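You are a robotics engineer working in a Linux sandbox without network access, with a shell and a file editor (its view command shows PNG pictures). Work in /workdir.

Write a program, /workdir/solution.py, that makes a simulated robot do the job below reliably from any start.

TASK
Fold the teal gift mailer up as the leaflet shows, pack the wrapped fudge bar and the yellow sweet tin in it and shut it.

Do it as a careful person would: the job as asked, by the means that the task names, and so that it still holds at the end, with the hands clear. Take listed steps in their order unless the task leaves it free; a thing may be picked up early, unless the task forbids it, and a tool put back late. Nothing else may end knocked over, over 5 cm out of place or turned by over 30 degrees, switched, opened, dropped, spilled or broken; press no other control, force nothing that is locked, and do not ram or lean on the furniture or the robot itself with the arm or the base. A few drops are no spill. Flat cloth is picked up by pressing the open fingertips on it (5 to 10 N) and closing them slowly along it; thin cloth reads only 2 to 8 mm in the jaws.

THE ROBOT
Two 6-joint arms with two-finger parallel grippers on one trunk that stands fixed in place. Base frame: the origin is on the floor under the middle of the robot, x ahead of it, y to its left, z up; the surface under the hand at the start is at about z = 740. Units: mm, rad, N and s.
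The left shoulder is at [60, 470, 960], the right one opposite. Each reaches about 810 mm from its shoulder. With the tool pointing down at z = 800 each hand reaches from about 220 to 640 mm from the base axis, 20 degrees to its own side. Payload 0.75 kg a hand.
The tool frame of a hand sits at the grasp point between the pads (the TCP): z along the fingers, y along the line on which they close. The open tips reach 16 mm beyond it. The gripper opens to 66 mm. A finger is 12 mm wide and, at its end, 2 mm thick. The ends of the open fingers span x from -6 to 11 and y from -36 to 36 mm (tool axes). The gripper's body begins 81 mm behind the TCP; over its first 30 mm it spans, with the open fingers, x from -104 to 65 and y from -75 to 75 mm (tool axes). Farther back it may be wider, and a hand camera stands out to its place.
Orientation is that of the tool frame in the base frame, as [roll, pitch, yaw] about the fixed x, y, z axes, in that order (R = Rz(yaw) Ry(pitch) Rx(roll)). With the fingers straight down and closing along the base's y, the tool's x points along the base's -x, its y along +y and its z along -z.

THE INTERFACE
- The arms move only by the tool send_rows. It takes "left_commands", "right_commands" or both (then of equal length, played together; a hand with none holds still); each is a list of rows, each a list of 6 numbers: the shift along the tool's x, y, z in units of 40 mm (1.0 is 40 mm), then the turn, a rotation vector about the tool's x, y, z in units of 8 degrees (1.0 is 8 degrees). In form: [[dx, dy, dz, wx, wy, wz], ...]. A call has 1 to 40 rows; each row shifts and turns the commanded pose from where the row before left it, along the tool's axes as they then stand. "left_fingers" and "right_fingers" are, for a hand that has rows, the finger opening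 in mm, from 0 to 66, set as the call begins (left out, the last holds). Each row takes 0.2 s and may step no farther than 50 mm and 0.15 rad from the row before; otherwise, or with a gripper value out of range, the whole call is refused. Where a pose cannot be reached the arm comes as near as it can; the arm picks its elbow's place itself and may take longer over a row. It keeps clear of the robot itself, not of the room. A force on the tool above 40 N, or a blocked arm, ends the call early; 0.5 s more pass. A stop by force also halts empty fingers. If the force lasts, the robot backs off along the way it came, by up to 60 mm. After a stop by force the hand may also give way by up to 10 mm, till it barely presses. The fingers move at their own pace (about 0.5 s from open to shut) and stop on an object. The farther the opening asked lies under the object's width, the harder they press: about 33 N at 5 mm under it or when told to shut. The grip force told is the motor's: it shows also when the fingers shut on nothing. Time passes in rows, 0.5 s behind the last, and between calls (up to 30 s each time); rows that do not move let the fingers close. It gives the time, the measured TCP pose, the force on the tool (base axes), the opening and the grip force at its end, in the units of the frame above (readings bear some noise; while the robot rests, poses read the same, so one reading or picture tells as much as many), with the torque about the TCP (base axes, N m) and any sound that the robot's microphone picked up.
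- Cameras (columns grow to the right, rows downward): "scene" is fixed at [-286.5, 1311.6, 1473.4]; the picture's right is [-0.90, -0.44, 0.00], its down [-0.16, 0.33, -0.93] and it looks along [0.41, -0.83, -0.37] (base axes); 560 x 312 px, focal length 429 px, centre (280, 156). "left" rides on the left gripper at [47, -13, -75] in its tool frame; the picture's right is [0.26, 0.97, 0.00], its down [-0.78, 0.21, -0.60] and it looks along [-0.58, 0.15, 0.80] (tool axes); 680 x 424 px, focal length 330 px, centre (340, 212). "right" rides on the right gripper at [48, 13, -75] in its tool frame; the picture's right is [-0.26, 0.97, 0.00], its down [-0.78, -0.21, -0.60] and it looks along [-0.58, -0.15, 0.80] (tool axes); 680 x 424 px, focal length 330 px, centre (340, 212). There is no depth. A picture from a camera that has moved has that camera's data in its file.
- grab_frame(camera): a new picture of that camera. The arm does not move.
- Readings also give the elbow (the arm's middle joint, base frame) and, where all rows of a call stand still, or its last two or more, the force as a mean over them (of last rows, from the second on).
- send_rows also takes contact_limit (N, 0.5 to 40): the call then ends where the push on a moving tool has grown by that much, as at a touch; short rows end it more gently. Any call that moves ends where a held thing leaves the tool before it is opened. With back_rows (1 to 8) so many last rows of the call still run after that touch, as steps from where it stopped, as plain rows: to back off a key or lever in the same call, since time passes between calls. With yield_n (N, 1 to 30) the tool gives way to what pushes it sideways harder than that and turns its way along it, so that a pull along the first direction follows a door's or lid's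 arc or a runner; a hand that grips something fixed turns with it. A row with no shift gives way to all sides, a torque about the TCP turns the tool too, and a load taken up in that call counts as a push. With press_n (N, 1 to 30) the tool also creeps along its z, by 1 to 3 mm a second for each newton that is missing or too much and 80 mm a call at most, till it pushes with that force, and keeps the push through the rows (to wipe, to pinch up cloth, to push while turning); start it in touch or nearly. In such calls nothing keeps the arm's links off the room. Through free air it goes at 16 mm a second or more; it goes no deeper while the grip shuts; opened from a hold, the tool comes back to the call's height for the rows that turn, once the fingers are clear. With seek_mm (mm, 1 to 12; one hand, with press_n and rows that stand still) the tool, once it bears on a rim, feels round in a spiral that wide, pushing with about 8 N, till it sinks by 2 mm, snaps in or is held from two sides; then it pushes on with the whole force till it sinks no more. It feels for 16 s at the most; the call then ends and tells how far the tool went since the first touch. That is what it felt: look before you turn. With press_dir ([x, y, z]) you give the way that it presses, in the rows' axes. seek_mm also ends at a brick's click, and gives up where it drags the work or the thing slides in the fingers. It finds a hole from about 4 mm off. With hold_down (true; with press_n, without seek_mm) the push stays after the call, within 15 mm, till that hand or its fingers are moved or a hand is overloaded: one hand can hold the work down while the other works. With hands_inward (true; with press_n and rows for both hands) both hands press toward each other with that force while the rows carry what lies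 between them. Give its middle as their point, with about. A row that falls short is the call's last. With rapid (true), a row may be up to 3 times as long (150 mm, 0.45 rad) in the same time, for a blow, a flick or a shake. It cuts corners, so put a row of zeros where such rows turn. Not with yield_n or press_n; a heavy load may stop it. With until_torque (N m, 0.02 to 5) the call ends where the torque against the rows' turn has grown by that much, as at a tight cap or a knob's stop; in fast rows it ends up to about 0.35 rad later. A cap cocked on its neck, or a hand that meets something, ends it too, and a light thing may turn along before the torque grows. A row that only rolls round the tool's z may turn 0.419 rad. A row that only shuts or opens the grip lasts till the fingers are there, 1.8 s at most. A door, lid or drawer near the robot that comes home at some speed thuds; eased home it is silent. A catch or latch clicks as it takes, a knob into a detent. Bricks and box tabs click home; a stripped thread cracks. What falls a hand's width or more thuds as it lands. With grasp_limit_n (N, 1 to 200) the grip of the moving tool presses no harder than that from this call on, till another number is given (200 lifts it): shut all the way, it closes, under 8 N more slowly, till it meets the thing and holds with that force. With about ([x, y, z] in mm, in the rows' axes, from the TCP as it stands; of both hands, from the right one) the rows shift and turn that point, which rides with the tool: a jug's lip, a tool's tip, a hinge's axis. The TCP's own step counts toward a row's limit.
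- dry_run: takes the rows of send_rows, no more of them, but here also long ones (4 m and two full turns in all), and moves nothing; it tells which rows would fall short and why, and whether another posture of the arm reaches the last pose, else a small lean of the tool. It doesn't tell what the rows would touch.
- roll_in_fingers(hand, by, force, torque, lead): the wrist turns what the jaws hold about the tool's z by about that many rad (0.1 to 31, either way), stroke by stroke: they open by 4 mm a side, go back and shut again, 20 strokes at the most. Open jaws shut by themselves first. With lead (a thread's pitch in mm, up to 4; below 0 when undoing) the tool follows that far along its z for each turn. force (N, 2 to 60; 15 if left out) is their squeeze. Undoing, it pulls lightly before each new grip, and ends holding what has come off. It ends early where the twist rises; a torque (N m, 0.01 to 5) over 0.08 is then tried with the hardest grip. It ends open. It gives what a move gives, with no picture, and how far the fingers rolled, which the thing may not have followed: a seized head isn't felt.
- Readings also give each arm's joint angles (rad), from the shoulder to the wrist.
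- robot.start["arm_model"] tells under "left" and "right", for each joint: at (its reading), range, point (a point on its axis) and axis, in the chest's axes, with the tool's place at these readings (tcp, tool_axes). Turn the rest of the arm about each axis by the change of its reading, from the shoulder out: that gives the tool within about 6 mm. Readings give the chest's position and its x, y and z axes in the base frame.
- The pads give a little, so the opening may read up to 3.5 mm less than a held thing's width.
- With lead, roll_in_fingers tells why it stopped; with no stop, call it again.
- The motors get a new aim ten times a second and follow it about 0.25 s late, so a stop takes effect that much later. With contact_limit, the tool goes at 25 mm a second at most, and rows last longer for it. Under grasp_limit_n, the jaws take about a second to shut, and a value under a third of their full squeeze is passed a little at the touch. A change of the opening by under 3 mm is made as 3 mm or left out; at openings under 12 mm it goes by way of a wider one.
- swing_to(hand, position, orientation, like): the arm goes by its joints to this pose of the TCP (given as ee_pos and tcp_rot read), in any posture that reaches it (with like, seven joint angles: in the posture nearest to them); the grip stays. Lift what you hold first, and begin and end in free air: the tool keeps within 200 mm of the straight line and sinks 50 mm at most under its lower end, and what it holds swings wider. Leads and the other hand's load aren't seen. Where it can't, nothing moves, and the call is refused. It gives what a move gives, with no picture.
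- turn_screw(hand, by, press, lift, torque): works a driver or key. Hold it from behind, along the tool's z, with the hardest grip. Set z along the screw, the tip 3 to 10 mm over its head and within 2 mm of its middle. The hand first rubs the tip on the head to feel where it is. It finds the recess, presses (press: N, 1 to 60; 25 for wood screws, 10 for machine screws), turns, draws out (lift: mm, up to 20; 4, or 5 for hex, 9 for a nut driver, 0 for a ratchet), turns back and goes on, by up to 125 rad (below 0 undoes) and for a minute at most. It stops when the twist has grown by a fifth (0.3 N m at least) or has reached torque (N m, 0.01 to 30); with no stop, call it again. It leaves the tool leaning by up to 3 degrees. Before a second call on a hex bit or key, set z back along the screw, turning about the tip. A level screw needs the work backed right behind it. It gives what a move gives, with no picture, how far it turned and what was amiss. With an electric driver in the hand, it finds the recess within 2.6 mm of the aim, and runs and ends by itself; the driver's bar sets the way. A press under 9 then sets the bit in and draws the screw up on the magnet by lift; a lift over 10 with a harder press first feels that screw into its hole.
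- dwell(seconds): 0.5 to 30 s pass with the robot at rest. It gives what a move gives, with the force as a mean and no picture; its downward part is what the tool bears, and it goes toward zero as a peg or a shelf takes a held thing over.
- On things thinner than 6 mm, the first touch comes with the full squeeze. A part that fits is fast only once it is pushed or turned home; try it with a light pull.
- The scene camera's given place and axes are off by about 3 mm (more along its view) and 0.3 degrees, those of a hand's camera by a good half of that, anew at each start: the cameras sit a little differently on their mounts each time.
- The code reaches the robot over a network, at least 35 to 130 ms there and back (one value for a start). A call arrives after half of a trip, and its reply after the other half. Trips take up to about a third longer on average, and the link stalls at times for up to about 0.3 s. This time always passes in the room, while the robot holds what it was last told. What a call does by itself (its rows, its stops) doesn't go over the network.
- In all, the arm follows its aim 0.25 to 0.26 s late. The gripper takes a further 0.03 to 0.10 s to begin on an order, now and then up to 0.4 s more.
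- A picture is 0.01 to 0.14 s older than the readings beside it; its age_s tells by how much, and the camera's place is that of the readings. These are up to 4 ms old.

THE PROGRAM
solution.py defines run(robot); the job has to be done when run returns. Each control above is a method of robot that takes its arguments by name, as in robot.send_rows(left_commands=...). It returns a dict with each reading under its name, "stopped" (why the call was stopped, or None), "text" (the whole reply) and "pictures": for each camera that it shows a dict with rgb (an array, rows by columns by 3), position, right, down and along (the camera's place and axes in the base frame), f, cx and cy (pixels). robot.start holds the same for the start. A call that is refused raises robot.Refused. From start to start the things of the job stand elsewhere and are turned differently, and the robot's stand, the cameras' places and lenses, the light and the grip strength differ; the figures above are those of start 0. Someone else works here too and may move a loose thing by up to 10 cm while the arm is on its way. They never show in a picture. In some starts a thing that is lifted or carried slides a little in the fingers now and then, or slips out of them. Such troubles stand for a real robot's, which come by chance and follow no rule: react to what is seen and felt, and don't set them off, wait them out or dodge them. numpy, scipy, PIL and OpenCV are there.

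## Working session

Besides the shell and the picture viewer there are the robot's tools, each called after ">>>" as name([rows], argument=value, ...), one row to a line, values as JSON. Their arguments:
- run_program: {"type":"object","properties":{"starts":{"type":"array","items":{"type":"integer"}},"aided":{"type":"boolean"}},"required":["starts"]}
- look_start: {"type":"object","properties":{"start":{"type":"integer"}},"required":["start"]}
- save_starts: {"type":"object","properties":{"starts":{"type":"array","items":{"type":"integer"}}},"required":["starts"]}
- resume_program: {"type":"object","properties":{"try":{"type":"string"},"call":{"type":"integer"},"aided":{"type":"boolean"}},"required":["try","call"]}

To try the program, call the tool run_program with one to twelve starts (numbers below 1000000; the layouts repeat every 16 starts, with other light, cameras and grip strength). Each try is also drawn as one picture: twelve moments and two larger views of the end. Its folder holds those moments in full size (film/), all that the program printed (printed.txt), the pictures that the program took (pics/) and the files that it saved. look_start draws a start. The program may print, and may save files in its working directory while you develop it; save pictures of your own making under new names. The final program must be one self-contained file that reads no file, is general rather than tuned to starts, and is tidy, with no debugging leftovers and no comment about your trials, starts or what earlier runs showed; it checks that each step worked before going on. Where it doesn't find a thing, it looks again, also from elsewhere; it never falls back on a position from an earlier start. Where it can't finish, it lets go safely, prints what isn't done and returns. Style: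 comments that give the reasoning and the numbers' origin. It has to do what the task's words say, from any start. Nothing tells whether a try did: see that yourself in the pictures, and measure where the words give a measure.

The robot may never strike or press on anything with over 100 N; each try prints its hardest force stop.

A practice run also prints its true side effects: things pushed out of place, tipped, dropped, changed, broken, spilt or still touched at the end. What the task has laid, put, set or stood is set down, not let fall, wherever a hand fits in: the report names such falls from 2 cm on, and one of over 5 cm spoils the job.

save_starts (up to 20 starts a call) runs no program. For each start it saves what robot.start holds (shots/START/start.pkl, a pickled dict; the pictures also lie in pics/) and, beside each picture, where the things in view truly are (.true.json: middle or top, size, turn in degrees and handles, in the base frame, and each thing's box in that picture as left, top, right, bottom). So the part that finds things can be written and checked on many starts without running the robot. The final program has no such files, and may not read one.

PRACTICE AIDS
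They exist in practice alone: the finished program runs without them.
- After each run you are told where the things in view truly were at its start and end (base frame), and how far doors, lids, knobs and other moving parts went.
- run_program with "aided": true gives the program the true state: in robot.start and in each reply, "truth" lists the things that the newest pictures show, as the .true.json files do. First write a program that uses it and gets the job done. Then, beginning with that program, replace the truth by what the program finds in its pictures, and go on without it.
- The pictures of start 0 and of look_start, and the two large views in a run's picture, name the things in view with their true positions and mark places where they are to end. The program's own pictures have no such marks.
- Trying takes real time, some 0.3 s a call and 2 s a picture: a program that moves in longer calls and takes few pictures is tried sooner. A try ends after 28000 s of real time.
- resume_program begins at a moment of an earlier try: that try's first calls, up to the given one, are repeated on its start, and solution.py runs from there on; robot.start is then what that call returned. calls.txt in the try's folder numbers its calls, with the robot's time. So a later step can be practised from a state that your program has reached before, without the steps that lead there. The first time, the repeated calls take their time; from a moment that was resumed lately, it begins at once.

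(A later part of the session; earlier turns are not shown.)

>>> run_program(starts=[124,125,126,127,128,129,130,131,132,133,134,135], aided=false)

```text
start 124: the program ran to its end; ended at 1165 s after 515 calls; force stops 0; side effects: none; picture: runs/096_start124/film.png
truly, at the start (base frame, mm): teal gift mailer middle [349.0, -175.0, 741.0], turned -76.0 degrees; wrapped fudge bar middle [269.0, 102.0, 749.0], turned 1.0 degrees; teal gift mailer inside top [352.0, -174.0, 743.0], turned -76.0 degrees; yellow sweet tin middle [557.0, 113.0, 749.0], turned -1.0 degrees; teal gift mailer right back ear middle [455.0, -259.0, 741.0], turned to 0.0 degrees (shut 90.0, open 0.0); teal gift mailer right wall top middle [386.0, -323.0, 741.0], turned to 0.0 degrees (shut 90.0, open 0.0); teal gift mailer right outer wall middle [378.0, -290.0, 741.0], turned to -0.0 degrees (shut 90.0, open 0.0); teal gift mailer right inner wall middle [395.0, -355.0, 741.0], turned to 0.0 degrees (shut 90.0, open 0.0); teal gift mailer right lid wing middle [535.0, -230.0, 741.0], turned to 0.0 degrees (shut 90.0, open 0.0); teal gift mailer back wall middle [430.0, -154.0, 741.0], turned to -0.0 degrees (shut 90.0, open 0.0); teal gift mailer right front ear middle [295.0, -300.0, 741.0], turned to -0.0 degrees (shut 90.0, open 0.0); teal gift mailer lid middle [510.0, -133.0, 741.0], turned to -0.0 degrees (shut 90.0, open 0.0); teal gift mailer front wall middle [267.0, -196.0, 741.0], turned to 0.0 degrees (shut 90.0, open 0.0); teal gift mailer tuck flap middle [586.0, -114.0, 741.0], turned to -0.0 degrees (shut 90.0, open 0.0); leaflet middle [621.0, -557.0, 873.0], turned -91.0 degrees; teal gift mailer left inner wall middle [302.0, 6.0, 741.0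], turned to 0.0 degrees (shut 90.0, open 0.0)
truly, at the end (base frame, mm): teal gift mailer left wall top middle [368.0, 190.0, 803.0], turned to 87.3 degrees (shut 90.0, open 0.0); teal gift mailer left lid wing middle [369.0, 181.0, 778.0], turned to 92.7 degrees (shut 90.0, open 0.0); teal gift mailer lid middle [366.0, 105.0, 800.0], turned to 91.4 degrees (shut 90.0, open 0.0); teal gift mailer left outer wall middle [369.0, 194.0, 772.0], turned to 89.5 degrees (shut 90.0, open 0.0); teal gift mailer left inner wall middle [368.0, 186.0, 773.0], turned to 92.0 degrees (shut 90.0, open 0.0); teal gift mailer front wall middle [312.0, 107.0, 772.0], turned to 89.2 degrees (shut 90.0, open 0.0); teal gift mailer tuck flap middle [315.0, 107.0, 771.0], turned to 88.2 degrees (shut 90.0, open 0.0); teal gift mailer back wall middle [419.0, 104.0, 772.0], turned to 91.2 degrees (shut 90.0, open 0.0); teal gift mailer right wall top middle [364.0, 20.0, 802.0], turned to 94.9 degrees (shut 90.0, open 0.0); teal gift mailer right lid wing middle [365.0, 29.0, 778.0], turned to 93.0 degrees (shut 90.0, open 0.0); teal gift mailer right front ear middle [333.0, 21.0, 771.0], turned to 89.5 degrees (shut 90.0, open 0.0); teal gift mailer right inner wall middle [364.0, 23.0, 772.0], turned to 85.3 degrees (shut 90.0, open 0.0); teal gift mailer right outer wall middle [364.0, 17.0, 772.0], turned to 89.6 degrees (shut 90.0, open 0.0); leaflet middle [621.0, -557.0, 873.0], turned -91.0 degrees
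truly, parts that move: teal gift mailer right back ear turns from 90 (shut) to 0 (open) degrees: 0 at the start, -33.1 to 157.3 on the way, 89.5 at the end; teal gift mailer right wall top turns from 90 (shut) to 0 (open) degrees: 0 at the start, -0.1 to 97 on the way, 94.9 at the end; teal gift mailer right outer wall turns from 90 (shut) to 0 (open) degrees: -0 at the start, -0 to 90.4 on the way, 89.6 at the end; teal gift mailer right inner wall turns from 90 (shut) to 0 (open) degrees: 0 at the start, -0.1 to 117.1 on the way, 85.3 at the end; teal gift mailer right lid wing turns from 90 (shut) to 0 (open) degrees: 0 at the start, 0 to 172 on the way, 93 at the end; teal gift mailer back wall turns from 90 (shut) to 0 (open) degrees: -0 at the start, -0.1 to 150.2 on the way, 91.2 at the end; teal gift mailer right front ear turns from 90 (shut) to 0 (open) degrees: -0 at the start, -52.6 to 156.7 on the way, 89.5 at the end; teal gift mailer lid turns from 90 (shut) to 0 (open) degrees: -0 at the start, -57.1 to 91.4 on the way, 91.4 at the end
The mailer is folded, packed and shut.

start 125: the program ran to its end; ended at 1087 s after 492 calls; force stops 0; side effects: none; picture: runs/096_start125/film.png
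truly, at the start (base frame, mm): teal gift mailer middle [327.0, -157.0, 741.0], turned -77.0 degrees; wrapped fudge bar middle [303.0, 149.0, 749.0], turned 3.0 degrees; teal gift mailer inside top [331.0, -156.0, 743.0], turned -77.0 degrees; yellow sweet tin middle [497.0, 104.0, 749.0], turned 19.0 degrees; teal gift mailer right back ear middle [432.0, -244.0, 741.0], turned to 0.0 degrees (shut 90.0, open 0.0); teal gift mailer right outer wall middle [354.0, -273.0, 741.0], turned to -0.0 degrees (shut 90.0, open 0.0); teal gift mailer right wall top middle [361.0, -306.0, 741.0], turned to 0.0 degrees (shut 90.0, open 0.0); teal gift mailer right inner wall middle [369.0, -338.0, 741.0], turned to 0.0 degrees (shut 90.0, open 0.0); teal gift mailer back wall middle [409.0, -138.0, 741.0], turned to -0.0 degrees (shut 90.0, open 0.0); teal gift mailer right lid wing middle [512.0, -216.0, 741.0], turned to 0.0 degrees (shut 90.0, open 0.0); teal gift mailer right front ear middle [271.0, -281.0, 741.0], turned to -0.0 degrees (shut 90.0, open 0.0); teal gift mailer lid middle [489.0, -120.0, 741.0], turned to -0.0 degrees (shut 90.0, open 0.0); teal gift mailer left inner wall middle [285.0, 24.0, 741.0], turned to 0.0 degrees (shut 90.0, open 0.0); teal gift mailer front wall middle [245.0, -176.0, 741.0], turned to 0.0 degrees (shut 90.0, open 0.0); teal gift mailer left back ear middle [383.0, -33.0, 741.0], turned to 0.0 degrees (shut 90.0, open 0.0); teal gift mailer left wall top middle [293.0, -8.0, 741.0], turned to 0.0 degrees (shut 90.0, open 0.0)
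truly, at the end (base frame, mm): teal gift mailer middle [363.0, 94.0, 741.0], turned -92.0 degrees; teal gift mailer left wall top middle [366.0, 179.0, 803.0], turned to 87.4 degrees (shut 90.0, open 0.0); teal gift mailer lid middle [363.0, 94.0, 800.0], turned to 91.4 degrees (shut 90.0, open 0.0); teal gift mailer left outer wall middle [366.0, 182.0, 772.0], turned to 89.5 degrees (shut 90.0, open 0.0); teal gift mailer left inner wall middle [366.0, 175.0, 773.0], turned to 91.9 degrees (shut 90.0, open 0.0); teal gift mailer front wall middle [309.0, 95.0, 772.0], turned to 89.2 degrees (shut 90.0, open 0.0); teal gift mailer tuck flap middle [312.0, 95.0, 771.0], turned to 88.2 degrees (shut 90.0, open 0.0); teal gift mailer back wall middle [416.0, 92.0, 772.0], turned to 91.2 degrees (shut 90.0, open 0.0); teal gift mailer right wall top middle [360.0, 9.0, 802.0], turned to 93.7 degrees (shut 90.0, open 0.0); teal gift mailer right lid wing middle [362.0, 17.0, 778.0], turned to 90.9 degrees (shut 90.0, open 0.0); teal gift mailer right inner wall middle [361.0, 12.0, 772.0], turned to 85.6 degrees (shut 90.0, open 0.0); teal gift mailer right outer wall middle [360.0, 5.0, 772.0], turned to 89.6 degrees (shut 90.0, open 0.0); leaflet middle [530.0, -544.0, 873.0], turned -93.0 degrees
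truly, parts that move: teal gift mailer right back ear turns from 90 (shut) to 0 (open) degrees: 0 at the start, -42.2 to 161.4 on the way, 89.5 at the end; teal gift mailer right outer wall turns from 90 (shut) to 0 (open) degrees: -0 at the start, -0 to 90.4 on the way, 89.6 at the end; teal gift mailer right wall top turns from 90 (shut) to 0 (open) degrees: 0 at the start, -0.1 to 99.4 on the way, 93.7 at the end; teal gift mailer right inner wall turns from 90 (shut) to 0 (open) degrees: 0 at the start, -0.1 to 110 on the way, 85.6 at the end; teal gift mailer back wall turns from 90 (shut) to 0 (open) degrees: -0 at the start, -0 to 152.7 on the way, 91.2 at the end; teal gift mailer right lid wing turns from 90 (shut) to 0 (open) degrees: 0 at the start, 0 to 172 on the way, 90.9 at the end; teal gift mailer right front ear turns from 90 (shut) to 0 (open) degrees: -0 at the start, -55.4 to 155.9 on the way, 89.5 at the end; teal gift mailer lid turns from 90 (shut) to 0 (open) degrees: -0 at the start, -57.7 to 91.4 on the way, 91.4 at the end
The mailer is folded, packed and shut.

start 126: the program ran to its end; ended at 1114 s after 498 calls; force stops 0; side effects: none; picture: runs/096_start126/film.png
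truly, at the start (base frame, mm): teal gift mailer middle [359.0, -160.0, 741.0], turned -118.0 degrees; wrapped fudge bar middle [295.0, 117.0, 749.0], turned 13.0 degrees; teal gift mailer inside top [362.0, -162.0, 743.0], turned -118.0 degrees; yellow sweet tin middle [490.0, 188.0, 749.0], turned -11.0 degrees; teal gift mailer front wall middle [285.0, -121.0, 741.0], turned to 0.0 degrees (shut 90.0, open 0.0); teal gift mailer right front ear middle [235.0, -217.0, 741.0], turned to -0.0 degrees (shut 90.0, open 0.0); teal gift mailer left front ear middle [336.0, -26.0, 741.0], turned to -0.0 degrees (shut 90.0, open 0.0); teal gift mailer right outer wall middle [303.0, -265.0, 741.0], turned to -0.0 degrees (shut 90.0, open 0.0); teal gift mailer back wall middle [433.0, -200.0, 741.0], turned to -0.0 degrees (shut 90.0, open 0.0); teal gift mailer left outer wall middle [414.0, -55.0, 741.0], turned to -0.0 degrees (shut 90.0, open 0.0); teal gift mailer right wall top middle [287.0, -295.0, 741.0], turned to 0.0 degrees (shut 90.0, open 0.0); teal gift mailer left wall top middle [430.0, -25.0, 741.0], turned to 0.0 degrees (shut 90.0, open 0.0); teal gift mailer right back ear middle [381.0, -295.0, 741.0], turned to 0.0 degrees (shut 90.0, open 0.0); teal gift mailer left back ear middle [482.0, -103.0, 741.0], turned to 0.0 degrees (shut 90.0, open 0.0); teal gift mailer right inner wall middle [271.0, -325.0, 741.0], turned to 0.0 degrees (shut 90.0, open 0.0); teal gift mailer left inner wall middle [446.0, 4.0, 741.0], turned to 0.0 degrees (shut 90.0, open 0.0)
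truly, at the end (base frame, mm): teal gift mailer left wall top middle [365.0, 175.0, 803.0], turned to 86.0 degrees (shut 90.0, open 0.0); teal gift mailer left lid wing middle [367.0, 167.0, 778.0], turned to 91.1 degrees (shut 90.0, open 0.0); teal gift mailer left outer wall middle [365.0, 179.0, 772.0], turned to 89.6 degrees (shut 90.0, open 0.0); teal gift mailer left inner wall middle [365.0, 172.0, 773.0], turned to 93.3 degrees (shut 90.0, open 0.0); teal gift mailer lid middle [369.0, 90.0, 800.0], turned to 91.4 degrees (shut 90.0, open 0.0); teal gift mailer front wall middle [315.0, 88.0, 772.0], turned to 89.2 degrees (shut 90.0, open 0.0); teal gift mailer tuck flap middle [318.0, 88.0, 771.0], turned to 88.2 degrees (shut 90.0, open 0.0); teal gift mailer back wall middle [422.0, 93.0, 772.0], turned to 91.2 degrees (shut 90.0, open 0.0); teal gift mailer right wall top middle [372.0, 5.0, 802.0], turned to 93.7 degrees (shut 90.0, open 0.0); teal gift mailer right inner wall middle [372.0, 9.0, 772.0], turned to 85.6 degrees (shut 90.0, open 0.0); teal gift mailer right outer wall middle [372.0, 2.0, 772.0], turned to 89.6 degrees (shut 90.0, open 0.0); leaflet middle [530.0, -603.0, 873.0], turned -98.0 degrees
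truly, parts that move: teal gift mailer front wall turns from 90 (shut) to 0 (open) degrees: 0 at the start, 0 to 149.5 on the way, 89.2 at the end; teal gift mailer right front ear turns from 90 (shut) to 0 (open) degrees: -0 at the start, -38.4 to 148.5 on the way, 89.5 at the end; teal gift mailer left front ear turns from 90 (shut) to 0 (open) degrees: -0 at the start, -38.4 to 159 on the way, 89.5 at the end; teal gift mailer right outer wall turns from 90 (shut) to 0 (open) degrees: -0 at the start, -0 to 90.4 on the way, 89.6 at the end; teal gift mailer back wall turns from 90 (shut) to 0 (open) degrees: -0 at the start, -0 to 150.2 on the way, 91.2 at the end; teal gift mailer left outer wall turns from 90 (shut) to 0 (open) degrees: -0 at the start, -0 to 90.4 on the way, 89.6 at the end; teal gift mailer right wall top turns from 90 (shut) to 0 (open) degrees: 0 at the start, 0 to 94.8 on the way, 93.7 at the end; teal gift mailer left wall top turns from 90 (shut) to 0 (open) degrees: 0 at the start, -0.1 to 99.7 on the way, 86 at the end
The mailer is folded, packed and shut.

start 127: the program ran to its end; ended at 778 s after 334 calls; force stops 1, the hardest at 40 N; side effects: none; picture: runs/096_start127/film.png
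truly, at the start (base frame, mm): teal gift mailer middle [388.0, -135.0, 741.0], turned -111.0 degrees; wrapped fudge bar middle [275.0, 212.0, 749.0], turned -3.0 degrees; teal gift mailer inside top [391.0, -137.0, 743.0], turned -111.0 degrees; yellow sweet tin middle [561.0, 72.0, 749.0], turned -17.0 degrees; teal gift mailer front wall middle [310.0, -105.0, 741.0], turned to 0.0 degrees (shut 90.0, open 0.0); teal gift mailer right front ear middle [271.0, -206.0, 741.0], turned to -0.0 degrees (shut 90.0, open 0.0); teal gift mailer right outer wall middle [344.0, -246.0, 741.0], turned to -0.0 degrees (shut 90.0, open 0.0); teal gift mailer right wall top middle [332.0, -278.0, 741.0], turned to 0.0 degrees (shut 90.0, open 0.0); teal gift mailer back wall middle [466.0, -166.0, 741.0], turned to -0.0 degrees (shut 90.0, open 0.0); teal gift mailer left front ear middle [350.0, -4.0, 741.0], turned to -0.0 degrees (shut 90.0, open 0.0); teal gift mailer right inner wall middle [320.0, -309.0, 741.0], turned to 0.0 degrees (shut 90.0, open 0.0); teal gift mailer right back ear middle [425.0, -266.0, 741.0], turned to 0.0 degrees (shut 90.0, open 0.0); teal gift mailer left outer wall middle [431.0, -25.0, 741.0], turned to -0.0 degrees (shut 90.0, open 0.0); teal gift mailer left wall top middle [443.0, 7.0, 741.0], turned to 0.0 degrees (shut 90.0, open 0.0); teal gift mailer left back ear middle [504.0, -64.0, 741.0], turned to 0.0 degrees (shut 90.0, open 0.0); teal gift mailer lid middle [543.0, -196.0, 741.0], turned to -0.0 degrees (shut 90.0, open 0.0)
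truly, at the end (base frame, mm): teal gift mailer middle [410.0, 2.0, 741.0], turned -88.0 degrees; wrapped fudge bar middle [301.0, 330.0, 749.0], turned -3.0 degrees; teal gift mailer inside top [414.0, 2.0, 743.0], turned -88.0 degrees; yellow sweet tin middle [299.0, 265.0, 749.0], turned 0.0 degrees; teal gift mailer left lid wing middle [455.0, 103.0, 854.0], turned to 0.9 degrees (shut 90.0, open 0.0); teal gift mailer tuck flap middle [443.0, 3.0, 931.0], turned to 15.2 degrees (shut 90.0, open 0.0); teal gift mailer left inner wall middle [404.0, 183.0, 772.0], turned to 0.9 degrees (shut 90.0, open 0.0); teal gift mailer left wall top middle [405.0, 152.0, 761.0], turned to 0.9 degrees (shut 90.0, open 0.0); teal gift mailer left front ear middle [377.0, 89.0, 770.0], turned to 82.5 degrees (shut 90.0, open 0.0); teal gift mailer lid middle [459.0, 4.0, 854.0], turned to 6.8 degrees (shut 90.0, open 0.0); teal gift mailer left outer wall middle [406.0, 120.0, 751.0], turned to 17.4 degrees (shut 90.0, open 0.0); teal gift mailer left back ear middle [438.0, 91.0, 771.0], turned to 81.6 degrees (shut 90.0, open 0.0); teal gift mailer front wall middle [357.0, 0.0, 772.0], turned to 90.5 degrees (shut 90.0, open 0.0); teal gift mailer right lid wing middle [462.0, -96.0, 854.0], turned to 0.1 degrees (shut 90.0, open 0.0); leaflet middle [549.0, -580.0, 873.0], turned -98.0 degrees; teal gift mailer back wall middle [464.0, 4.0, 772.0], turned to 89.4 degrees (shut 90.0, open 0.0)
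truly, parts that move: teal gift mailer front wall turns from 90 (shut) to 0 (open) degrees: 0 at the start, 0 to 151.2 on the way, 90.5 at the end; teal gift mailer right front ear turns from 90 (shut) to 0 (open) degrees: -0 at the start, -45.1 to 154.1 on the way, 89.5 at the end; teal gift mailer right outer wall turns from 90 (shut) to 0 (open) degrees: -0 at the start, -0 to 90.5 on the way, 89.5 at the end; teal gift mailer right wall top turns from 90 (shut) to 0 (open) degrees: 0 at the start, -0.2 to 99.2 on the way, 86.9 at the end; teal gift mailer back wall turns from 90 (shut) to 0 (open) degrees: -0 at the start, -0 to 150.6 on the way, 89.4 at the end; teal gift mailer left front ear turns from 90 (shut) to 0 (open) degrees: -0 at the start, -45.1 to 161.7 on the way, 82.5 at the end; teal gift mailer right inner wall turns from 90 (shut) to 0 (open) degrees: 0 at the start, 0 to 122.1 on the way, 92.4 at the end; teal gift mailer right back ear turns from 90 (shut) to 0 (open) degrees: 0 at the start, -34.7 to 155.9 on the way, 89.5 at the end
Stopped, as the mailer could not be made out. Not done: side walls; packing; shutting the lid.

start 128: the program ran to its end; ended at 17 s after 13 calls; force stops 0; side effects: none; picture: runs/096_start128/film.png
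truly, at the start (base frame, mm): teal gift mailer middle [428.0, -168.0, 741.0], turned -125.0 degrees; wrapped fudge bar middle [351.0, 206.0, 749.0], turned 28.0 degrees; teal gift mailer inside top [431.0, -170.0, 743.0], turned -125.0 degrees; yellow sweet tin middle [446.0, 108.0, 749.0], turned 41.0 degrees; teal gift mailer right outer wall middle [359.0, -265.0, 741.0], turned to -0.0 degrees (shut 90.0, open 0.0); teal gift mailer right front ear middle [298.0, -209.0, 741.0], turned to -0.0 degrees (shut 90.0, open 0.0); teal gift mailer right wall top middle [339.0, -293.0, 741.0], turned to 0.0 degrees (shut 90.0, open 0.0); teal gift mailer front wall middle [359.0, -120.0, 741.0], turned to 0.0 degrees (shut 90.0, open 0.0); teal gift mailer right inner wall middle [320.0, -320.0, 741.0], turned to 0.0 degrees (shut 90.0, open 0.0); teal gift mailer right back ear middle [432.0, -304.0, 741.0], turned to 0.0 degrees (shut 90.0, open 0.0); teal gift mailer back wall middle [496.0, -217.0, 741.0], turned to -0.0 degrees (shut 90.0, open 0.0); teal gift mailer left front ear middle [423.0, -32.0, 741.0], turned to -0.0 degrees (shut 90.0, open 0.0); teal gift mailer right lid wing middle [506.0, -346.0, 741.0], turned to 0.0 degrees (shut 90.0, open 0.0); teal gift mailer left outer wall middle [497.0, -71.0, 741.0], turned to -0.0 degrees (shut 90.0, open 0.0); teal gift mailer lid middle [564.0, -264.0, 741.0], turned to -0.0 degrees (shut 90.0, open 0.0); teal gift mailer left back ear middle [558.0, -127.0, 741.0], turned to 0.0 degrees (shut 90.0, open 0.0)
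truly, at the end (base frame, mm): teal gift mailer middle [428.0, -168.0, 741.0], turned -125.0 degrees; wrapped fudge bar middle [351.0, 206.0, 749.0], turned 28.0 degrees; teal gift mailer inside top [431.0, -170.0, 743.0], turned -125.0 degrees; yellow sweet tin middle [446.0, 108.0, 749.0], turned 41.0 degrees; teal gift mailer right inner wall middle [320.0, -320.0, 741.0], turned to 0.0 degrees (shut 90.0, open 0.0); teal gift mailer right wall top middle [339.0, -293.0, 741.0], turned to 0.0 degrees (shut 90.0, open 0.0); teal gift mailer right outer wall middle [359.0, -265.0, 741.0], turned to -0.0 degrees (shut 90.0, open 0.0); teal gift mailer right back ear middle [432.0, -304.0, 741.0], turned to 0.0 degrees (shut 90.0, open 0.0); teal gift mailer right front ear middle [298.0, -209.0, 741.0], turned to -0.0 degrees (shut 90.0, open 0.0); teal gift mailer right lid wing middle [506.0, -346.0, 741.0], turned to 0.0 degrees (shut 90.0, open 0.0); teal gift mailer back wall middle [496.0, -217.0, 741.0], turned to -0.0 degrees (shut 90.0, open 0.0); teal gift mailer front wall middle [359.0, -120.0, 741.0], turned to 0.0 degrees (shut 90.0, open 0.0); leaflet middle [580.0, -599.0, 873.0], turned -102.0 degrees; teal gift mailer left front ear middle [423.0, -32.0, 741.0], turned to -0.0 degrees (shut 90.0, open 0.0); teal gift mailer lid middle [564.0, -264.0, 741.0], turned to -0.0 degrees (shut 90.0, open 0.0)
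truly, parts that move: teal gift mailer right outer wall turns from 90 (shut) to 0 (open) degrees: -0 at the start, -0 to -0 on the way, -0 at the end; teal gift mailer right front ear turns from 90 (shut) to 0 (open) degrees: -0 at the start, -0 to -0 on the way, -0 at the end; teal gift mailer right wall top turns from 90 (shut) to 0 (open) degrees: 0 at the start, 0 to 0 on the way, 0 at the end; teal gift mailer front wall turns from 90 (shut) to 0 (open) degrees: 0 at the start, 0 to 0 on the way, 0 at the end; teal gift mailer right inner wall turns from 90 (shut) to 0 (open) degrees: 0 at the start, 0 to 0 on the way, 0 at the end; teal gift mailer right back ear turns from 90 (shut) to 0 (open) degrees: 0 at the start, 0 to 0 on the way, 0 at the end; teal gift mailer back wall turns from 90 (shut) to 0 (open) degrees: -0 at the start, -0 to -0 on the way, -0 at the end; teal gift mailer left front ear turns from 90 (shut) to 0 (open) degrees: -0 at the start, -0 to -0 on the way, -0 at the end
Stopped, as the mailer was not found. Not done: finding the blank; making room; front and back wall; ears; side walls; packing; shutting the lid.

start 129: the program ran to its end; ended at 1208 s after 570 calls; force stops 0; side effects: none; picture: runs/096_start129/film.png
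truly, at the start (base frame, mm): teal gift mailer middle [369.0, -182.0, 741.0], turned -90.0 degrees; wrapped fudge bar middle [335.0, 141.0, 749.0], turned -12.0 degrees; teal gift mailer inside top [373.0, -182.0, 743.0], turned -90.0 degrees; yellow sweet tin middle [522.0, 36.0, 749.0], turned -20.0 degrees; teal gift mailer front wall middle [285.0, -182.0, 741.0], turned to 0.0 degrees (shut 90.0, open 0.0); teal gift mailer back wall middle [453.0, -181.0, 741.0], turned to -0.0 degrees (shut 90.0, open 0.0); teal gift mailer right outer wall middle [370.0, -301.0, 741.0], turned to -0.0 degrees (shut 90.0, open 0.0); teal gift mailer right front ear middle [287.0, -291.0, 741.0], turned to -0.0 degrees (shut 90.0, open 0.0); teal gift mailer right back ear middle [452.0, -290.0, 741.0], turned to 0.0 degrees (shut 90.0, open 0.0); teal gift mailer left outer wall middle [368.0, -63.0, 741.0], turned to -0.0 degrees (shut 90.0, open 0.0); teal gift mailer right wall top middle [370.0, -335.0, 741.0], turned to 0.0 degrees (shut 90.0, open 0.0); teal gift mailer left front ear middle [286.0, -74.0, 741.0], turned to -0.0 degrees (shut 90.0, open 0.0); teal gift mailer left back ear middle [451.0, -73.0, 741.0], turned to 0.0 degrees (shut 90.0, open 0.0); teal gift mailer right inner wall middle [370.0, -368.0, 741.0], turned to 0.0 degrees (shut 90.0, open 0.0); teal gift mailer left wall top middle [368.0, -29.0, 741.0], turned to 0.0 degrees (shut 90.0, open 0.0); teal gift mailer lid middle [535.0, -181.0, 741.0], turned to -0.0 degrees (shut 90.0, open 0.0)
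truly, at the end (base frame, mm): teal gift mailer left wall top middle [376.0, 185.0, 803.0], turned to 87.1 degrees (shut 90.0, open 0.0); teal gift mailer left lid wing middle [377.0, 177.0, 778.0], turned to 91.0 degrees (shut 90.0, open 0.0); teal gift mailer lid middle [371.0, 100.0, 800.0], turned to 91.3 degrees (shut 90.0, open 0.0); teal gift mailer left outer wall middle [376.0, 189.0, 772.0], turned to 89.6 degrees (shut 90.0, open 0.0); teal gift mailer left inner wall middle [376.0, 181.0, 773.0], turned to 92.2 degrees (shut 90.0, open 0.0); teal gift mailer front wall middle [317.0, 104.0, 772.0], turned to 89.2 degrees (shut 90.0, open 0.0); teal gift mailer tuck flap middle [320.0, 103.0, 771.0], turned to 88.2 degrees (shut 90.0, open 0.0); teal gift mailer back wall middle [423.0, 97.0, 772.0], turned to 91.2 degrees (shut 90.0, open 0.0); teal gift mailer right wall top middle [365.0, 15.0, 802.0], turned to 93.0 degrees (shut 90.0, open 0.0); teal gift mailer right lid wing middle [367.0, 24.0, 778.0], turned to 90.8 degrees (shut 90.0, open 0.0); teal gift mailer right inner wall middle [366.0, 19.0, 772.0], turned to 86.3 degrees (shut 90.0, open 0.0); teal gift mailer right outer wall middle [365.0, 12.0, 772.0], turned to 89.6 degrees (shut 90.0, open 0.0); leaflet middle [553.0, -530.0, 873.0], turned -87.0 degrees
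truly, parts that move: teal gift mailer front wall turns from 90 (shut) to 0 (open) degrees: 0 at the start, 0 to 153.9 on the way, 89.2 at the end; teal gift mailer back wall turns from 90 (shut) to 0 (open) degrees: -0 at the start, -0 to 149.4 on the way, 91.2 at the end; teal gift mailer right outer wall turns from 90 (shut) to 0 (open) degrees: -0 at the start, -0.1 to 90.4 on the way, 89.6 at the end; teal gift mailer right front ear turns from 90 (shut) to 0 (open) degrees: -0 at the start, -54.9 to 158.2 on the way, 89.5 at the end; teal gift mailer right back ear turns from 90 (shut) to 0 (open) degrees: 0 at the start, -30.3 to 159.8 on the way, 89.5 at the end; teal gift mailer left outer wall turns from 90 (shut) to 0 (open) degrees: -0 at the start, -0 to 90.4 on the way, 89.6 at the end; teal gift mailer right wall top turns from 90 (shut) to 0 (open) degrees: 0 at the start, 0 to 96.6 on the way, 93 at the end; teal gift mailer left front ear turns from 90 (shut) to 0 (open) degrees: -0 at the start, -54.9 to 155 on the way, 89.5 at the end
The mailer is folded, packed and shut.

start 130: the program ran to its end; ended at 1151 s after 537 calls; force stops 0; side effects: none; picture: runs/096_start130/film.png
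truly, at the start (base frame, mm): teal gift mailer middle [305.0, -172.0, 741.0], turned -62.0 degrees; wrapped fudge bar middle [311.0, 168.0, 749.0], turned -29.0 degrees; teal gift mailer inside top [309.0, -170.0, 743.0], turned -62.0 degrees; yellow sweet tin middle [553.0, 108.0, 749.0], turned 19.0 degrees; teal gift mailer right outer wall middle [360.0, -277.0, 741.0], turned to -0.0 degrees (shut 90.0, open 0.0); teal gift mailer right wall top middle [376.0, -307.0, 741.0], turned to 0.0 degrees (shut 90.0, open 0.0); teal gift mailer left lid wing middle [407.0, -6.0, 741.0], turned to 0.0 degrees (shut 90.0, open 0.0); teal gift mailer right back ear middle [428.0, -230.0, 741.0], turned to 0.0 degrees (shut 90.0, open 0.0); teal gift mailer right inner wall middle [391.0, -337.0, 741.0], turned to 0.0 degrees (shut 90.0, open 0.0); teal gift mailer left back ear middle [328.0, -37.0, 741.0], turned to 0.0 degrees (shut 90.0, open 0.0); teal gift mailer right front ear middle [282.0, -306.0, 741.0], turned to -0.0 degrees (shut 90.0, open 0.0); teal gift mailer back wall middle [380.0, -133.0, 741.0], turned to -0.0 degrees (shut 90.0, open 0.0); teal gift mailer right lid wing middle [499.0, -182.0, 741.0], turned to 0.0 degrees (shut 90.0, open 0.0); teal gift mailer front wall middle [231.0, -211.0, 741.0], turned to 0.0 degrees (shut 90.0, open 0.0); teal gift mailer left outer wall middle [250.0, -66.0, 741.0], turned to -0.0 degrees (shut 90.0, open 0.0); teal gift mailer lid middle [452.0, -95.0, 741.0], turned to -0.0 degrees (shut 90.0, open 0.0)
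truly, at the end (base frame, mm): teal gift mailer left wall top middle [376.0, 184.0, 803.0], turned to 88.8 degrees (shut 90.0, open 0.0); teal gift mailer left lid wing middle [376.0, 175.0, 778.0], turned to 90.3 degrees (shut 90.0, open 0.0); teal gift mailer lid middle [373.0, 99.0, 800.0], turned to 91.4 degrees (shut 90.0, open 0.0); teal gift mailer left outer wall middle [376.0, 187.0, 772.0], turned to 89.5 degrees (shut 90.0, open 0.0); teal gift mailer front wall middle [318.0, 101.0, 772.0], turned to 89.2 degrees (shut 90.0, open 0.0); teal gift mailer tuck flap middle [321.0, 101.0, 771.0], turned to 88.2 degrees (shut 90.0, open 0.0); teal gift mailer back wall middle [425.0, 97.0, 772.0], turned to 91.2 degrees (shut 90.0, open 0.0); teal gift mailer right wall top middle [369.0, 14.0, 802.0], turned to 93.8 degrees (shut 90.0, open 0.0); teal gift mailer right inner wall middle [369.0, 17.0, 772.0], turned to 85.5 degrees (shut 90.0, open 0.0); teal gift mailer right outer wall middle [369.0, 10.0, 772.0], turned to 89.6 degrees (shut 90.0, open 0.0); leaflet middle [540.0, -586.0, 873.0], turned -86.0 degrees
truly, parts that move: teal gift mailer right outer wall turns from 90 (shut) to 0 (open) degrees: -0 at the start, -0 to 90.4 on the way, 89.6 at the end; teal gift mailer right wall top turns from 90 (shut) to 0 (open) degrees: 0 at the start, 0 to 99.1 on the way, 93.8 at the end; teal gift mailer left lid wing turns from 90 (shut) to 0 (open) degrees: 0 at the start, -14.1 to 172 on the way, 90.3 at the end; teal gift mailer right back ear turns from 90 (shut) to 0 (open) degrees: 0 at the start, -38.2 to 158.7 on the way, 89.5 at the end; teal gift mailer right inner wall turns from 90 (shut) to 0 (open) degrees: 0 at the start, 0 to 118.2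 on the way, 85.5 at the end; teal gift mailer left back ear turns from 90 (shut) to 0 (open) degrees: 0 at the start, -38.2 to 157.9 on the way, 89.5 at the end; teal gift mailer right front ear turns from 90 (shut) to 0 (open) degrees: -0 at the start, -37.5 to 148.7 on the way, 89.5 at the end; teal gift mailer back wall turns from 90 (shut) to 0 (open) degrees: -0 at the start, -0 to 151.6 on the way, 91.2 at the end
The mailer is folded, packed and shut.

start 131: the program ran to its end; ended at 1107 s after 513 calls; force stops 0; side effects: none; picture: runs/096_start131/film.png
truly, at the start (base frame, mm): teal gift mailer middle [379.0, -180.0, 741.0], turned -81.0 degrees; wrapped fudge bar middle [359.0, 131.0, 749.0], turned -33.0 degrees; teal gift mailer inside top [382.0, -179.0, 743.0], turned -81.0 degrees; yellow sweet tin middle [540.0, 78.0, 749.0], turned 23.0 degrees; teal gift mailer right outer wall middle [397.0, -298.0, 741.0], turned to -0.0 degrees (shut 90.0, open 0.0); teal gift mailer front wall middle [296.0, -193.0, 741.0], turned to 0.0 degrees (shut 90.0, open 0.0); teal gift mailer back wall middle [462.0, -167.0, 741.0], turned to -0.0 degrees (shut 90.0, open 0.0); teal gift mailer right front ear middle [314.0, -300.0, 741.0], turned to -0.0 degrees (shut 90.0, open 0.0); teal gift mailer right back ear middle [477.0, -274.0, 741.0], turned to 0.0 degrees (shut 90.0, open 0.0); teal gift mailer right wall top middle [403.0, -331.0, 741.0], turned to 0.0 degrees (shut 90.0, open 0.0); teal gift mailer right inner wall middle [408.0, -364.0, 741.0], turned to 0.0 degrees (shut 90.0, open 0.0); teal gift mailer left inner wall middle [349.0, 4.0, 741.0], turned to 0.0 degrees (shut 90.0, open 0.0); teal gift mailer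 left wall top middle [354.0, -29.0, 741.0], turned to 0.0 degrees (shut 90.0, open 0.0); teal gift mailer left outer wall middle [360.0, -63.0, 741.0], turned to -0.0 degrees (shut 90.0, open 0.0); teal gift mailer left front ear middle [280.0, -86.0, 741.0], turned to -0.0 degrees (shut 90.0, open 0.0); teal gift mailer lid middle [543.0, -154.0, 741.0], turned to -0.0 degrees (shut 90.0, open 0.0)
truly, at the end (base frame, mm): teal gift mailer left wall top middle [371.0, 190.0, 802.0], turned to 92.5 degrees (shut 90.0, open 0.0); teal gift mailer lid middle [363.0, 106.0, 800.0], turned to 91.3 degrees (shut 90.0, open 0.0); teal gift mailer left lid wing middle [371.0, 183.0, 778.0], turned to 89.0 degrees (shut 90.0, open 0.0); teal gift mailer left outer wall middle [371.0, 194.0, 772.0], turned to 89.6 degrees (shut 90.0, open 0.0); teal gift mailer left inner wall middle [370.0, 187.0, 772.0], turned to 86.8 degrees (shut 90.0, open 0.0); teal gift mailer front wall middle [309.0, 110.0, 772.0], turned to 89.2 degrees (shut 90.0, open 0.0); teal gift mailer tuck flap middle [312.0, 110.0, 771.0], turned to 88.2 degrees (shut 90.0, open 0.0); teal gift mailer right wall top middle [356.0, 21.0, 803.0], turned to 90.0 degrees (shut 90.0, open 0.0); teal gift mailer back wall middle [416.0, 101.0, 772.0], turned to 91.2 degrees (shut 90.0, open 0.0); teal gift mailer right inner wall middle [356.0, 25.0, 773.0], turned to 89.3 degrees (shut 90.0, open 0.0); teal gift mailer right outer wall middle [355.0, 17.0, 772.0], turned to 89.5 degrees (shut 90.0, open 0.0); leaflet middle [605.0, -574.0, 873.0], turned -90.0 degrees
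truly, parts that move: teal gift mailer right outer wall turns from 90 (shut) to 0 (open) degrees: -0 at the start, -0 to 90.4 on the way, 89.5 at the end; teal gift mailer front wall turns from 90 (shut) to 0 (open) degrees: 0 at the start, 0 to 152.1 on the way, 89.2 at the end; teal gift mailer back wall turns from 90 (shut) to 0 (open) degrees: -0 at the start, -0 to 151.1 on the way, 91.2 at the end; teal gift mailer right front ear turns from 90 (shut) to 0 (open) degrees: -0 at the start, -48.4 to 154.8 on the way, 89.5 at the end; teal gift mailer right back ear turns from 90 (shut) to 0 (open) degrees: 0 at the start, -36.5 to 160.9 on the way, 89.5 at the end; teal gift mailer right wall top turns from 90 (shut) to 0 (open) degrees: 0 at the start, 0 to 97.6 on the way, 90 at the end; teal gift mailer right inner wall turns from 90 (shut) to 0 (open) degrees: 0 at the start, -0.1 to 122.9 on the way, 89.3 at the end; teal gift mailer left inner wall turns from 90 (shut) to 0 (open) degrees: 0 at the start, -0.1 to 105 on the way, 86.8 at the end
The mailer is folded, packed and shut.

start 132: the program ran to its end; ended at 1132 s after 521 calls; force stops 1, the hardest at 40 N; side effects: none; picture: runs/096_start132/film.png
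truly, at the start (base frame, mm): teal gift mailer middle [272.0, -151.0, 741.0], turned -93.0 degrees; wrapped fudge bar middle [307.0, 142.0, 749.0], turned 5.0 degrees; teal gift mailer inside top [276.0, -151.0, 743.0], turned -93.0 degrees; yellow sweet tin middle [496.0, 116.0, 749.0], turned 43.0 degrees; teal gift mailer right lid wing middle [433.0, -259.0, 741.0], turned to 0.0 degrees (shut 90.0, open 0.0); teal gift mailer right back ear middle [349.0, -263.0, 741.0], turned to 0.0 degrees (shut 90.0, open 0.0); teal gift mailer left inner wall middle [281.0, 35.0, 741.0], turned to 0.0 degrees (shut 90.0, open 0.0); teal gift mailer left wall top middle [279.0, 2.0, 741.0], turned to 0.0 degrees (shut 90.0, open 0.0); teal gift mailer lid middle [438.0, -159.0, 741.0], turned to -0.0 degrees (shut 90.0, open 0.0); teal gift mailer back wall middle [356.0, -155.0, 741.0], turned to -0.0 degrees (shut 90.0, open 0.0); teal gift mailer right outer wall middle [266.0, -270.0, 741.0], turned to -0.0 degrees (shut 90.0, open 0.0); teal gift mailer left outer wall middle [278.0, -32.0, 741.0], turned to -0.0 degrees (shut 90.0, open 0.0); teal gift mailer right wall top middle [264.0, -304.0, 741.0], turned to 0.0 degrees (shut 90.0, open 0.0); teal gift mailer tuck flap middle [516.0, -163.0, 741.0], turned to -0.0 degrees (shut 90.0, open 0.0); teal gift mailer left back ear middle [360.0, -47.0, 741.0], turned to 0.0 degrees (shut 90.0, open 0.0); teal gift mailer right inner wall middle [262.0, -337.0, 741.0], turned to 0.0 degrees (shut 90.0, open 0.0)
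truly, at the end (base frame, mm): teal gift mailer left wall top middle [372.0, 189.0, 803.0], turned to 86.6 degrees (shut 90.0, open 0.0); teal gift mailer left front ear middle [342.0, 190.0, 771.0], turned to 89.5 degrees (shut 90.0, open 0.0); teal gift mailer left lid wing middle [373.0, 181.0, 778.0], turned to 90.8 degrees (shut 90.0, open 0.0); teal gift mailer lid middle [371.0, 104.0, 800.0], turned to 91.4 degrees (shut 90.0, open 0.0); teal gift mailer left outer wall middle [372.0, 192.0, 772.0], turned to 89.6 degrees (shut 90.0, open 0.0); teal gift mailer left inner wall middle [372.0, 185.0, 773.0], turned to 92.8 degrees (shut 90.0, open 0.0); teal gift mailer front wall middle [317.0, 105.0, 772.0], turned to 89.2 degrees (shut 90.0, open 0.0); teal gift mailer tuck flap middle [320.0, 105.0, 771.0], turned to 88.2 degrees (shut 90.0, open 0.0); teal gift mailer back wall middle [423.0, 103.0, 772.0], turned to 91.2 degrees (shut 90.0, open 0.0); teal gift mailer right wall top middle [369.0, 19.0, 802.0], turned to 93.6 degrees (shut 90.0, open 0.0); teal gift mailer right lid wing middle [370.0, 28.0, 778.0], turned to 92.4 degrees (shut 90.0, open 0.0); teal gift mailer right inner wall middle [369.0, 23.0, 772.0], turned to 85.7 degrees (shut 90.0, open 0.0); teal gift mailer right outer wall middle [369.0, 15.0, 772.0], turned to 89.6 degrees (shut 90.0, open 0.0); leaflet middle [578.0, -569.0, 873.0], turned -85.0 degrees
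truly, parts that move: teal gift mailer right lid wing turns from 90 (shut) to 0 (open) degrees: 0 at the start, 0 to 172 on the way, 92.4 at the end; teal gift mailer right back ear turns from 90 (shut) to 0 (open) degrees: 0 at the start, -39.3 to 159.2 on the way, 89.5 at the end; teal gift mailer left inner wall turns from 90 (shut) to 0 (open) degrees: 0 at the start, 0 to 117.7 on the way, 92.8 at the end; teal gift mailer left wall top turns from 90 (shut) to 0 (open) degrees: 0 at the start, -0.1 to 99.4 on the way, 86.6 at the end; teal gift mailer lid turns from 90 (shut) to 0 (open) degrees: -0 at the start, -56.4 to 91.4 on the way, 91.4 at the end; teal gift mailer back wall turns from 90 (shut) to 0 (open) degrees: -0 at the start, -0 to 151.9 on the way, 91.2 at the end; teal gift mailer right outer wall turns from 90 (shut) to 0 (open) degrees: -0 at the start, -0 to 90.4 on the way, 89.6 at the end; teal gift mailer left outer wall turns from 90 (shut) to 0 (open) degrees: -0 at the start, -0 to 90.4 on the way, 89.6 at the end
The mailer is folded, packed and shut.

start 133: the program ran to its end; ended at 1126 s after 486 calls; force stops 0; side effects: none; picture: runs/096_start133/film.png
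truly, at the start (base frame, mm): teal gift mailer middle [304.0, -176.0, 741.0], turned -82.0 degrees; wrapped fudge bar middle [360.0, 157.0, 749.0], turned -10.0 degrees; teal gift mailer inside top [308.0, -176.0, 743.0], turned -82.0 degrees; yellow sweet tin middle [486.0, 172.0, 749.0], turned 43.0 degrees; teal gift mailer right back ear middle [400.0, -273.0, 741.0], turned to 0.0 degrees (shut 90.0, open 0.0); teal gift mailer right lid wing middle [482.0, -253.0, 741.0], turned to 0.0 degrees (shut 90.0, open 0.0); teal gift mailer back wall middle [387.0, -165.0, 741.0], turned to -0.0 degrees (shut 90.0, open 0.0); teal gift mailer lid middle [469.0, -155.0, 741.0], turned to -0.0 degrees (shut 90.0, open 0.0); teal gift mailer right outer wall middle [319.0, -294.0, 741.0], turned to -0.0 degrees (shut 90.0, open 0.0); teal gift mailer right wall top middle [324.0, -328.0, 741.0], turned to 0.0 degrees (shut 90.0, open 0.0); teal gift mailer right inner wall middle [328.0, -361.0, 741.0], turned to 0.0 degrees (shut 90.0, open 0.0); teal gift mailer tuck flap middle [547.0, -144.0, 741.0], turned to -0.0 degrees (shut 90.0, open 0.0); teal gift mailer left inner wall middle [279.0, 8.0, 741.0], turned to 0.0 degrees (shut 90.0, open 0.0); teal gift mailer left wall top middle [284.0, -25.0, 741.0], turned to 0.0 degrees (shut 90.0, open 0.0); teal gift mailer right front ear middle [236.0, -295.0, 741.0], turned to -0.0 degrees (shut 90.0, open 0.0); teal gift mailer left lid wing middle [456.0, -56.0, 741.0], turned to 0.0 degrees (shut 90.0, open 0.0)
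truly, at the end (base frame, mm): teal gift mailer middle [377.0, 97.0, 741.0], turned -91.0 degrees; teal gift mailer left wall top middle [378.0, 183.0, 803.0], turned to 89.9 degrees (shut 90.0, open 0.0); teal gift mailer left lid wing middle [379.0, 174.0, 778.0], turned to 90.9 degrees (shut 90.0, open 0.0); teal gift mailer lid middle [377.0, 97.0, 800.0], turned to 91.4 degrees (shut 90.0, open 0.0); teal gift mailer left outer wall middle [378.0, 186.0, 772.0], turned to 89.5 degrees (shut 90.0, open 0.0); teal gift mailer left inner wall middle [378.0, 179.0, 773.0], turned to 89.5 degrees (shut 90.0, open 0.0); teal gift mailer front wall middle [323.0, 98.0, 772.0], turned to 89.2 degrees (shut 90.0, open 0.0); teal gift mailer tuck flap middle [326.0, 98.0, 771.0], turned to 88.2 degrees (shut 90.0, open 0.0); teal gift mailer back wall middle [429.0, 97.0, 772.0], turned to 91.2 degrees (shut 90.0, open 0.0); teal gift mailer right wall top middle [376.0, 12.0, 802.0], turned to 93.6 degrees (shut 90.0, open 0.0); teal gift mailer right lid wing middle [377.0, 21.0, 778.0], turned to 92.2 degrees (shut 90.0, open 0.0); teal gift mailer right inner wall middle [376.0, 16.0, 772.0], turned to 85.7 degrees (shut 90.0, open 0.0); teal gift mailer right outer wall middle [376.0, 9.0, 772.0], turned to 89.6 degrees (shut 90.0, open 0.0); leaflet middle [587.0, -600.0, 873.0], turned -94.0 degrees
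truly, parts that move: teal gift mailer right back ear turns from 90 (shut) to 0 (open) degrees: 0 at the start, -40.4 to 155 on the way, 89.5 at the end; teal gift mailer right lid wing turns from 90 (shut) to 0 (open) degrees: 0 at the start, 0 to 172 on the way, 92.2 at the end; teal gift mailer back wall turns from 90 (shut) to 0 (open) degrees: -0 at the start, -0 to 152.1 on the way, 91.2 at the end; teal gift mailer lid turns from 90 (shut) to 0 (open) degrees: -0 at the start, -58.5 to 91.4 on the way, 91.4 at the end; teal gift mailer right outer wall turns from 90 (shut) to 0 (open) degrees: -0 at the start, -0 to 90.4 on the way, 89.6 at the end; teal gift mailer right wall top turns from 90 (shut) to 0 (open) degrees: 0 at the start, -0.1 to 99.4 on the way, 93.6 at the end; teal gift mailer right inner wall turns from 90 (shut) to 0 (open) degrees: 0 at the start, -0.1 to 117.8 on the way, 85.7 at the end; teal gift mailer tuck flap turns from 90 (shut) to 0 (open) degrees: -0 at the start, -0 to 144.9 on the way, 88.2 at the end
The mailer is folded, packed and shut.

start 134: the program ran to its end; ended at 1186 s after 525 calls; force stops 0; side effects: none; picture: runs/096_start134/film.png
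truly, at the start (base frame, mm): teal gift mailer middle [368.0, -170.0, 741.0], turned -88.0 degrees; wrapped fudge bar middle [337.0, 178.0, 749.0], turned -28.0 degrees; teal gift mailer inside top [372.0, -170.0, 743.0], turned -88.0 degrees; yellow sweet tin middle [469.0, 84.0, 749.0], turned 2.0 degrees; teal gift mailer back wall middle [453.0, -168.0, 741.0], turned to -0.0 degrees (shut 90.0, open 0.0); teal gift mailer front wall middle [285.0, -173.0, 741.0], turned to 0.0 degrees (shut 90.0, open 0.0); teal gift mailer right outer wall middle [372.0, -289.0, 741.0], turned to -0.0 degrees (shut 90.0, open 0.0); teal gift mailer right back ear middle [454.0, -277.0, 741.0], turned to 0.0 degrees (shut 90.0, open 0.0); teal gift mailer left outer wall middle [365.0, -51.0, 741.0], turned to -0.0 degrees (shut 90.0, open 0.0); teal gift mailer right front ear middle [289.0, -281.0, 741.0], turned to -0.0 degrees (shut 90.0, open 0.0); teal gift mailer left back ear middle [448.0, -60.0, 741.0], turned to 0.0 degrees (shut 90.0, open 0.0); teal gift mailer right wall top middle [373.0, -323.0, 741.0], turned to 0.0 degrees (shut 90.0, open 0.0); teal gift mailer left front ear middle [283.0, -64.0, 741.0], turned to -0.0 degrees (shut 90.0, open 0.0); teal gift mailer lid middle [535.0, -166.0, 741.0], turned to -0.0 degrees (shut 90.0, open 0.0); teal gift mailer left wall top middle [364.0, -18.0, 741.0], turned to 0.0 degrees (shut 90.0, open 0.0); teal gift mailer right inner wall middle [373.0, -356.0, 741.0], turned to 0.0 degrees (shut 90.0, open 0.0)
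truly, at the end (base frame, mm): teal gift mailer middle [368.0, 91.0, 741.0], turned -92.0 degrees; teal gift mailer left wall top middle [371.0, 176.0, 803.0], turned to 87.1 degrees (shut 90.0, open 0.0); teal gift mailer left lid wing middle [372.0, 167.0, 778.0], turned to 90.8 degrees (shut 90.0, open 0.0); teal gift mailer left outer wall middle [372.0, 179.0, 772.0], turned to 89.6 degrees (shut 90.0, open 0.0); teal gift mailer lid middle [369.0, 91.0, 800.0], turned to 91.3 degrees (shut 90.0, open 0.0); teal gift mailer left inner wall middle [371.0, 172.0, 773.0], turned to 92.2 degrees (shut 90.0, open 0.0); teal gift mailer front wall middle [314.0, 92.0, 772.0], turned to 89.2 degrees (shut 90.0, open 0.0); teal gift mailer tuck flap middle [317.0, 92.0, 771.0], turned to 88.2 degrees (shut 90.0, open 0.0); teal gift mailer back wall middle [421.0, 89.0, 772.0], turned to 91.2 degrees (shut 90.0, open 0.0); teal gift mailer right wall top middle [365.0, 5.0, 802.0], turned to 94.9 degrees (shut 90.0, open 0.0); leaflet middle [525.0, -539.0, 873.0], turned -96.0 degrees; teal gift mailer right inner wall middle [365.0, 9.0, 772.0], turned to 85.4 degrees (shut 90.0, open 0.0); teal gift mailer right outer wall middle [365.0, 2.0, 772.0], turned to 89.6 degrees (shut 90.0, open 0.0)
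truly, parts that move: teal gift mailer back wall turns from 90 (shut) to 0 (open) degrees: -0 at the start, -0 to 152.4 on the way, 91.2 at the end; teal gift mailer front wall turns from 90 (shut) to 0 (open) degrees: 0 at the start, 0 to 150.4 on the way, 89.2 at the end; teal gift mailer right outer wall turns from 90 (shut) to 0 (open) degrees: -0 at the start, -0 to 90.4 on the way, 89.6 at the end; teal gift mailer right back ear turns from 90 (shut) to 0 (open) degrees: 0 at the start, -41.3 to 158.7 on the way, 89.5 at the end; teal gift mailer left outer wall turns from 90 (shut) to 0 (open) degrees: -0 at the start, -0 to 90.4 on the way, 89.6 at the end; teal gift mailer right front ear turns from 90 (shut) to 0 (open) degrees: -0 at the start, -42 to 159.1 on the way, 89.5 at the end; teal gift mailer left back ear turns from 90 (shut) to 0 (open) degrees: 0 at the start, -41.3 to 157.3 on the way, 89.5 at the end; teal gift mailer right wall top turns from 90 (shut) to 0 (open) degrees: 0 at the start, -0.1 to 99.3 on the way, 94.9 at the end
The mailer is folded, packed and shut.

start 135: the program ran to its end; ended at 1116 s after 510 calls; force stops 0; side effects: none; picture: runs/096_start135/film.png
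truly, at the start (base frame, mm): teal gift mailer middle [349.0, -185.0, 741.0], turned -93.0 degrees; wrapped fudge bar middle [279.0, 118.0, 749.0], turned 13.0 degrees; teal gift mailer inside top [353.0, -185.0, 743.0], turned -93.0 degrees; yellow sweet tin middle [489.0, 167.0, 749.0], turned 29.0 degrees; teal gift mailer right back ear middle [425.0, -298.0, 741.0], turned to 0.0 degrees (shut 90.0, open 0.0); teal gift mailer right outer wall middle [342.0, -304.0, 741.0], turned to -0.0 degrees (shut 90.0, open 0.0); teal gift mailer back wall middle [433.0, -190.0, 741.0], turned to -0.0 degrees (shut 90.0, open 0.0); teal gift mailer right wall top middle [340.0, -338.0, 741.0], turned to 0.0 degrees (shut 90.0, open 0.0); teal gift mailer right front ear middle [260.0, -289.0, 741.0], turned to -0.0 degrees (shut 90.0, open 0.0); teal gift mailer front wall middle [266.0, -180.0, 741.0], turned to 0.0 degrees (shut 90.0, open 0.0); teal gift mailer right inner wall middle [338.0, -371.0, 741.0], turned to 0.0 degrees (shut 90.0, open 0.0); teal gift mailer right lid wing middle [510.0, -294.0, 741.0], turned to 0.0 degrees (shut 90.0, open 0.0); teal gift mailer lid middle [516.0, -195.0, 741.0], turned to -0.0 degrees (shut 90.0, open 0.0); teal gift mailer left back ear middle [438.0, -82.0, 741.0], turned to 0.0 degrees (shut 90.0, open 0.0); teal gift mailer left inner wall middle [360.0, 1.0, 741.0], turned to 0.0 degrees (shut 90.0, open 0.0); teal gift mailer left outer wall middle [356.0, -66.0, 741.0], turned to -0.0 degrees (shut 90.0, open 0.0)
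truly, at the end (base frame, mm): teal gift mailer left wall top middle [368.0, 189.0, 803.0], turned to 88.1 degrees (shut 90.0, open 0.0); teal gift mailer left lid wing middle [369.0, 180.0, 778.0], turned to 90.9 degrees (shut 90.0, open 0.0); teal gift mailer lid middle [367.0, 104.0, 800.0], turned to 91.3 degrees (shut 90.0, open 0.0); teal gift mailer left outer wall middle [368.0, 192.0, 772.0], turned to 89.5 degrees (shut 90.0, open 0.0); teal gift mailer left inner wall middle [368.0, 185.0, 773.0], turned to 91.2 degrees (shut 90.0, open 0.0); teal gift mailer front wall middle [313.0, 105.0, 772.0], turned to 89.2 degrees (shut 90.0, open 0.0); teal gift mailer tuck flap middle [316.0, 105.0, 771.0], turned to 88.2 degrees (shut 90.0, open 0.0); teal gift mailer back wall middle [419.0, 103.0, 772.0], turned to 91.2 degrees (shut 90.0, open 0.0); teal gift mailer right wall top middle [365.0, 19.0, 802.0], turned to 93.8 degrees (shut 90.0, open 0.0); teal gift mailer right lid wing middle [366.0, 27.0, 778.0], turned to 90.8 degrees (shut 90.0, open 0.0); teal gift mailer right inner wall middle [365.0, 22.0, 772.0], turned to 85.5 degrees (shut 90.0, open 0.0); teal gift mailer right outer wall middle [365.0, 15.0, 772.0], turned to 89.6 degrees (shut 90.0, open 0.0); leaflet middle [533.0, -555.0, 873.0], turned -96.0 degrees
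truly, parts that move: teal gift mailer right back ear turns from 90 (shut) to 0 (open) degrees: 0 at the start, -35.5 to 155.3 on the way, 89.5 at the end; teal gift mailer right outer wall turns from 90 (shut) to 0 (open) degrees: -0 at the start, -0 to 90.4 on the way, 89.6 at the end; teal gift mailer back wall turns from 90 (shut) to 0 (open) degrees: -0 at the start, -0 to 150.8 on the way, 91.2 at the end; teal gift mailer right wall top turns from 90 (shut) to 0 (open) degrees: 0 at the start, 0 to 98.4 on the way, 93.8 at the end; teal gift mailer right front ear turns from 90 (shut) to 0 (open) degrees: -0 at the start, -48.5 to 161 on the way, 89.5 at the end; teal gift mailer front wall turns from 90 (shut) to 0 (open) degrees: 0 at the start, 0 to 152.1 on the way, 89.2 at the end; teal gift mailer right inner wall turns from 90 (shut) to 0 (open) degrees: 0 at the start, 0 to 112.5 on the way, 85.5 at the end; teal gift mailer right lid wing turns from 90 (shut) to 0 (open) degrees: 0 at the start, 0 to 172 on the way, 90.8 at the end
The mailer is folded, packed and shut.
```

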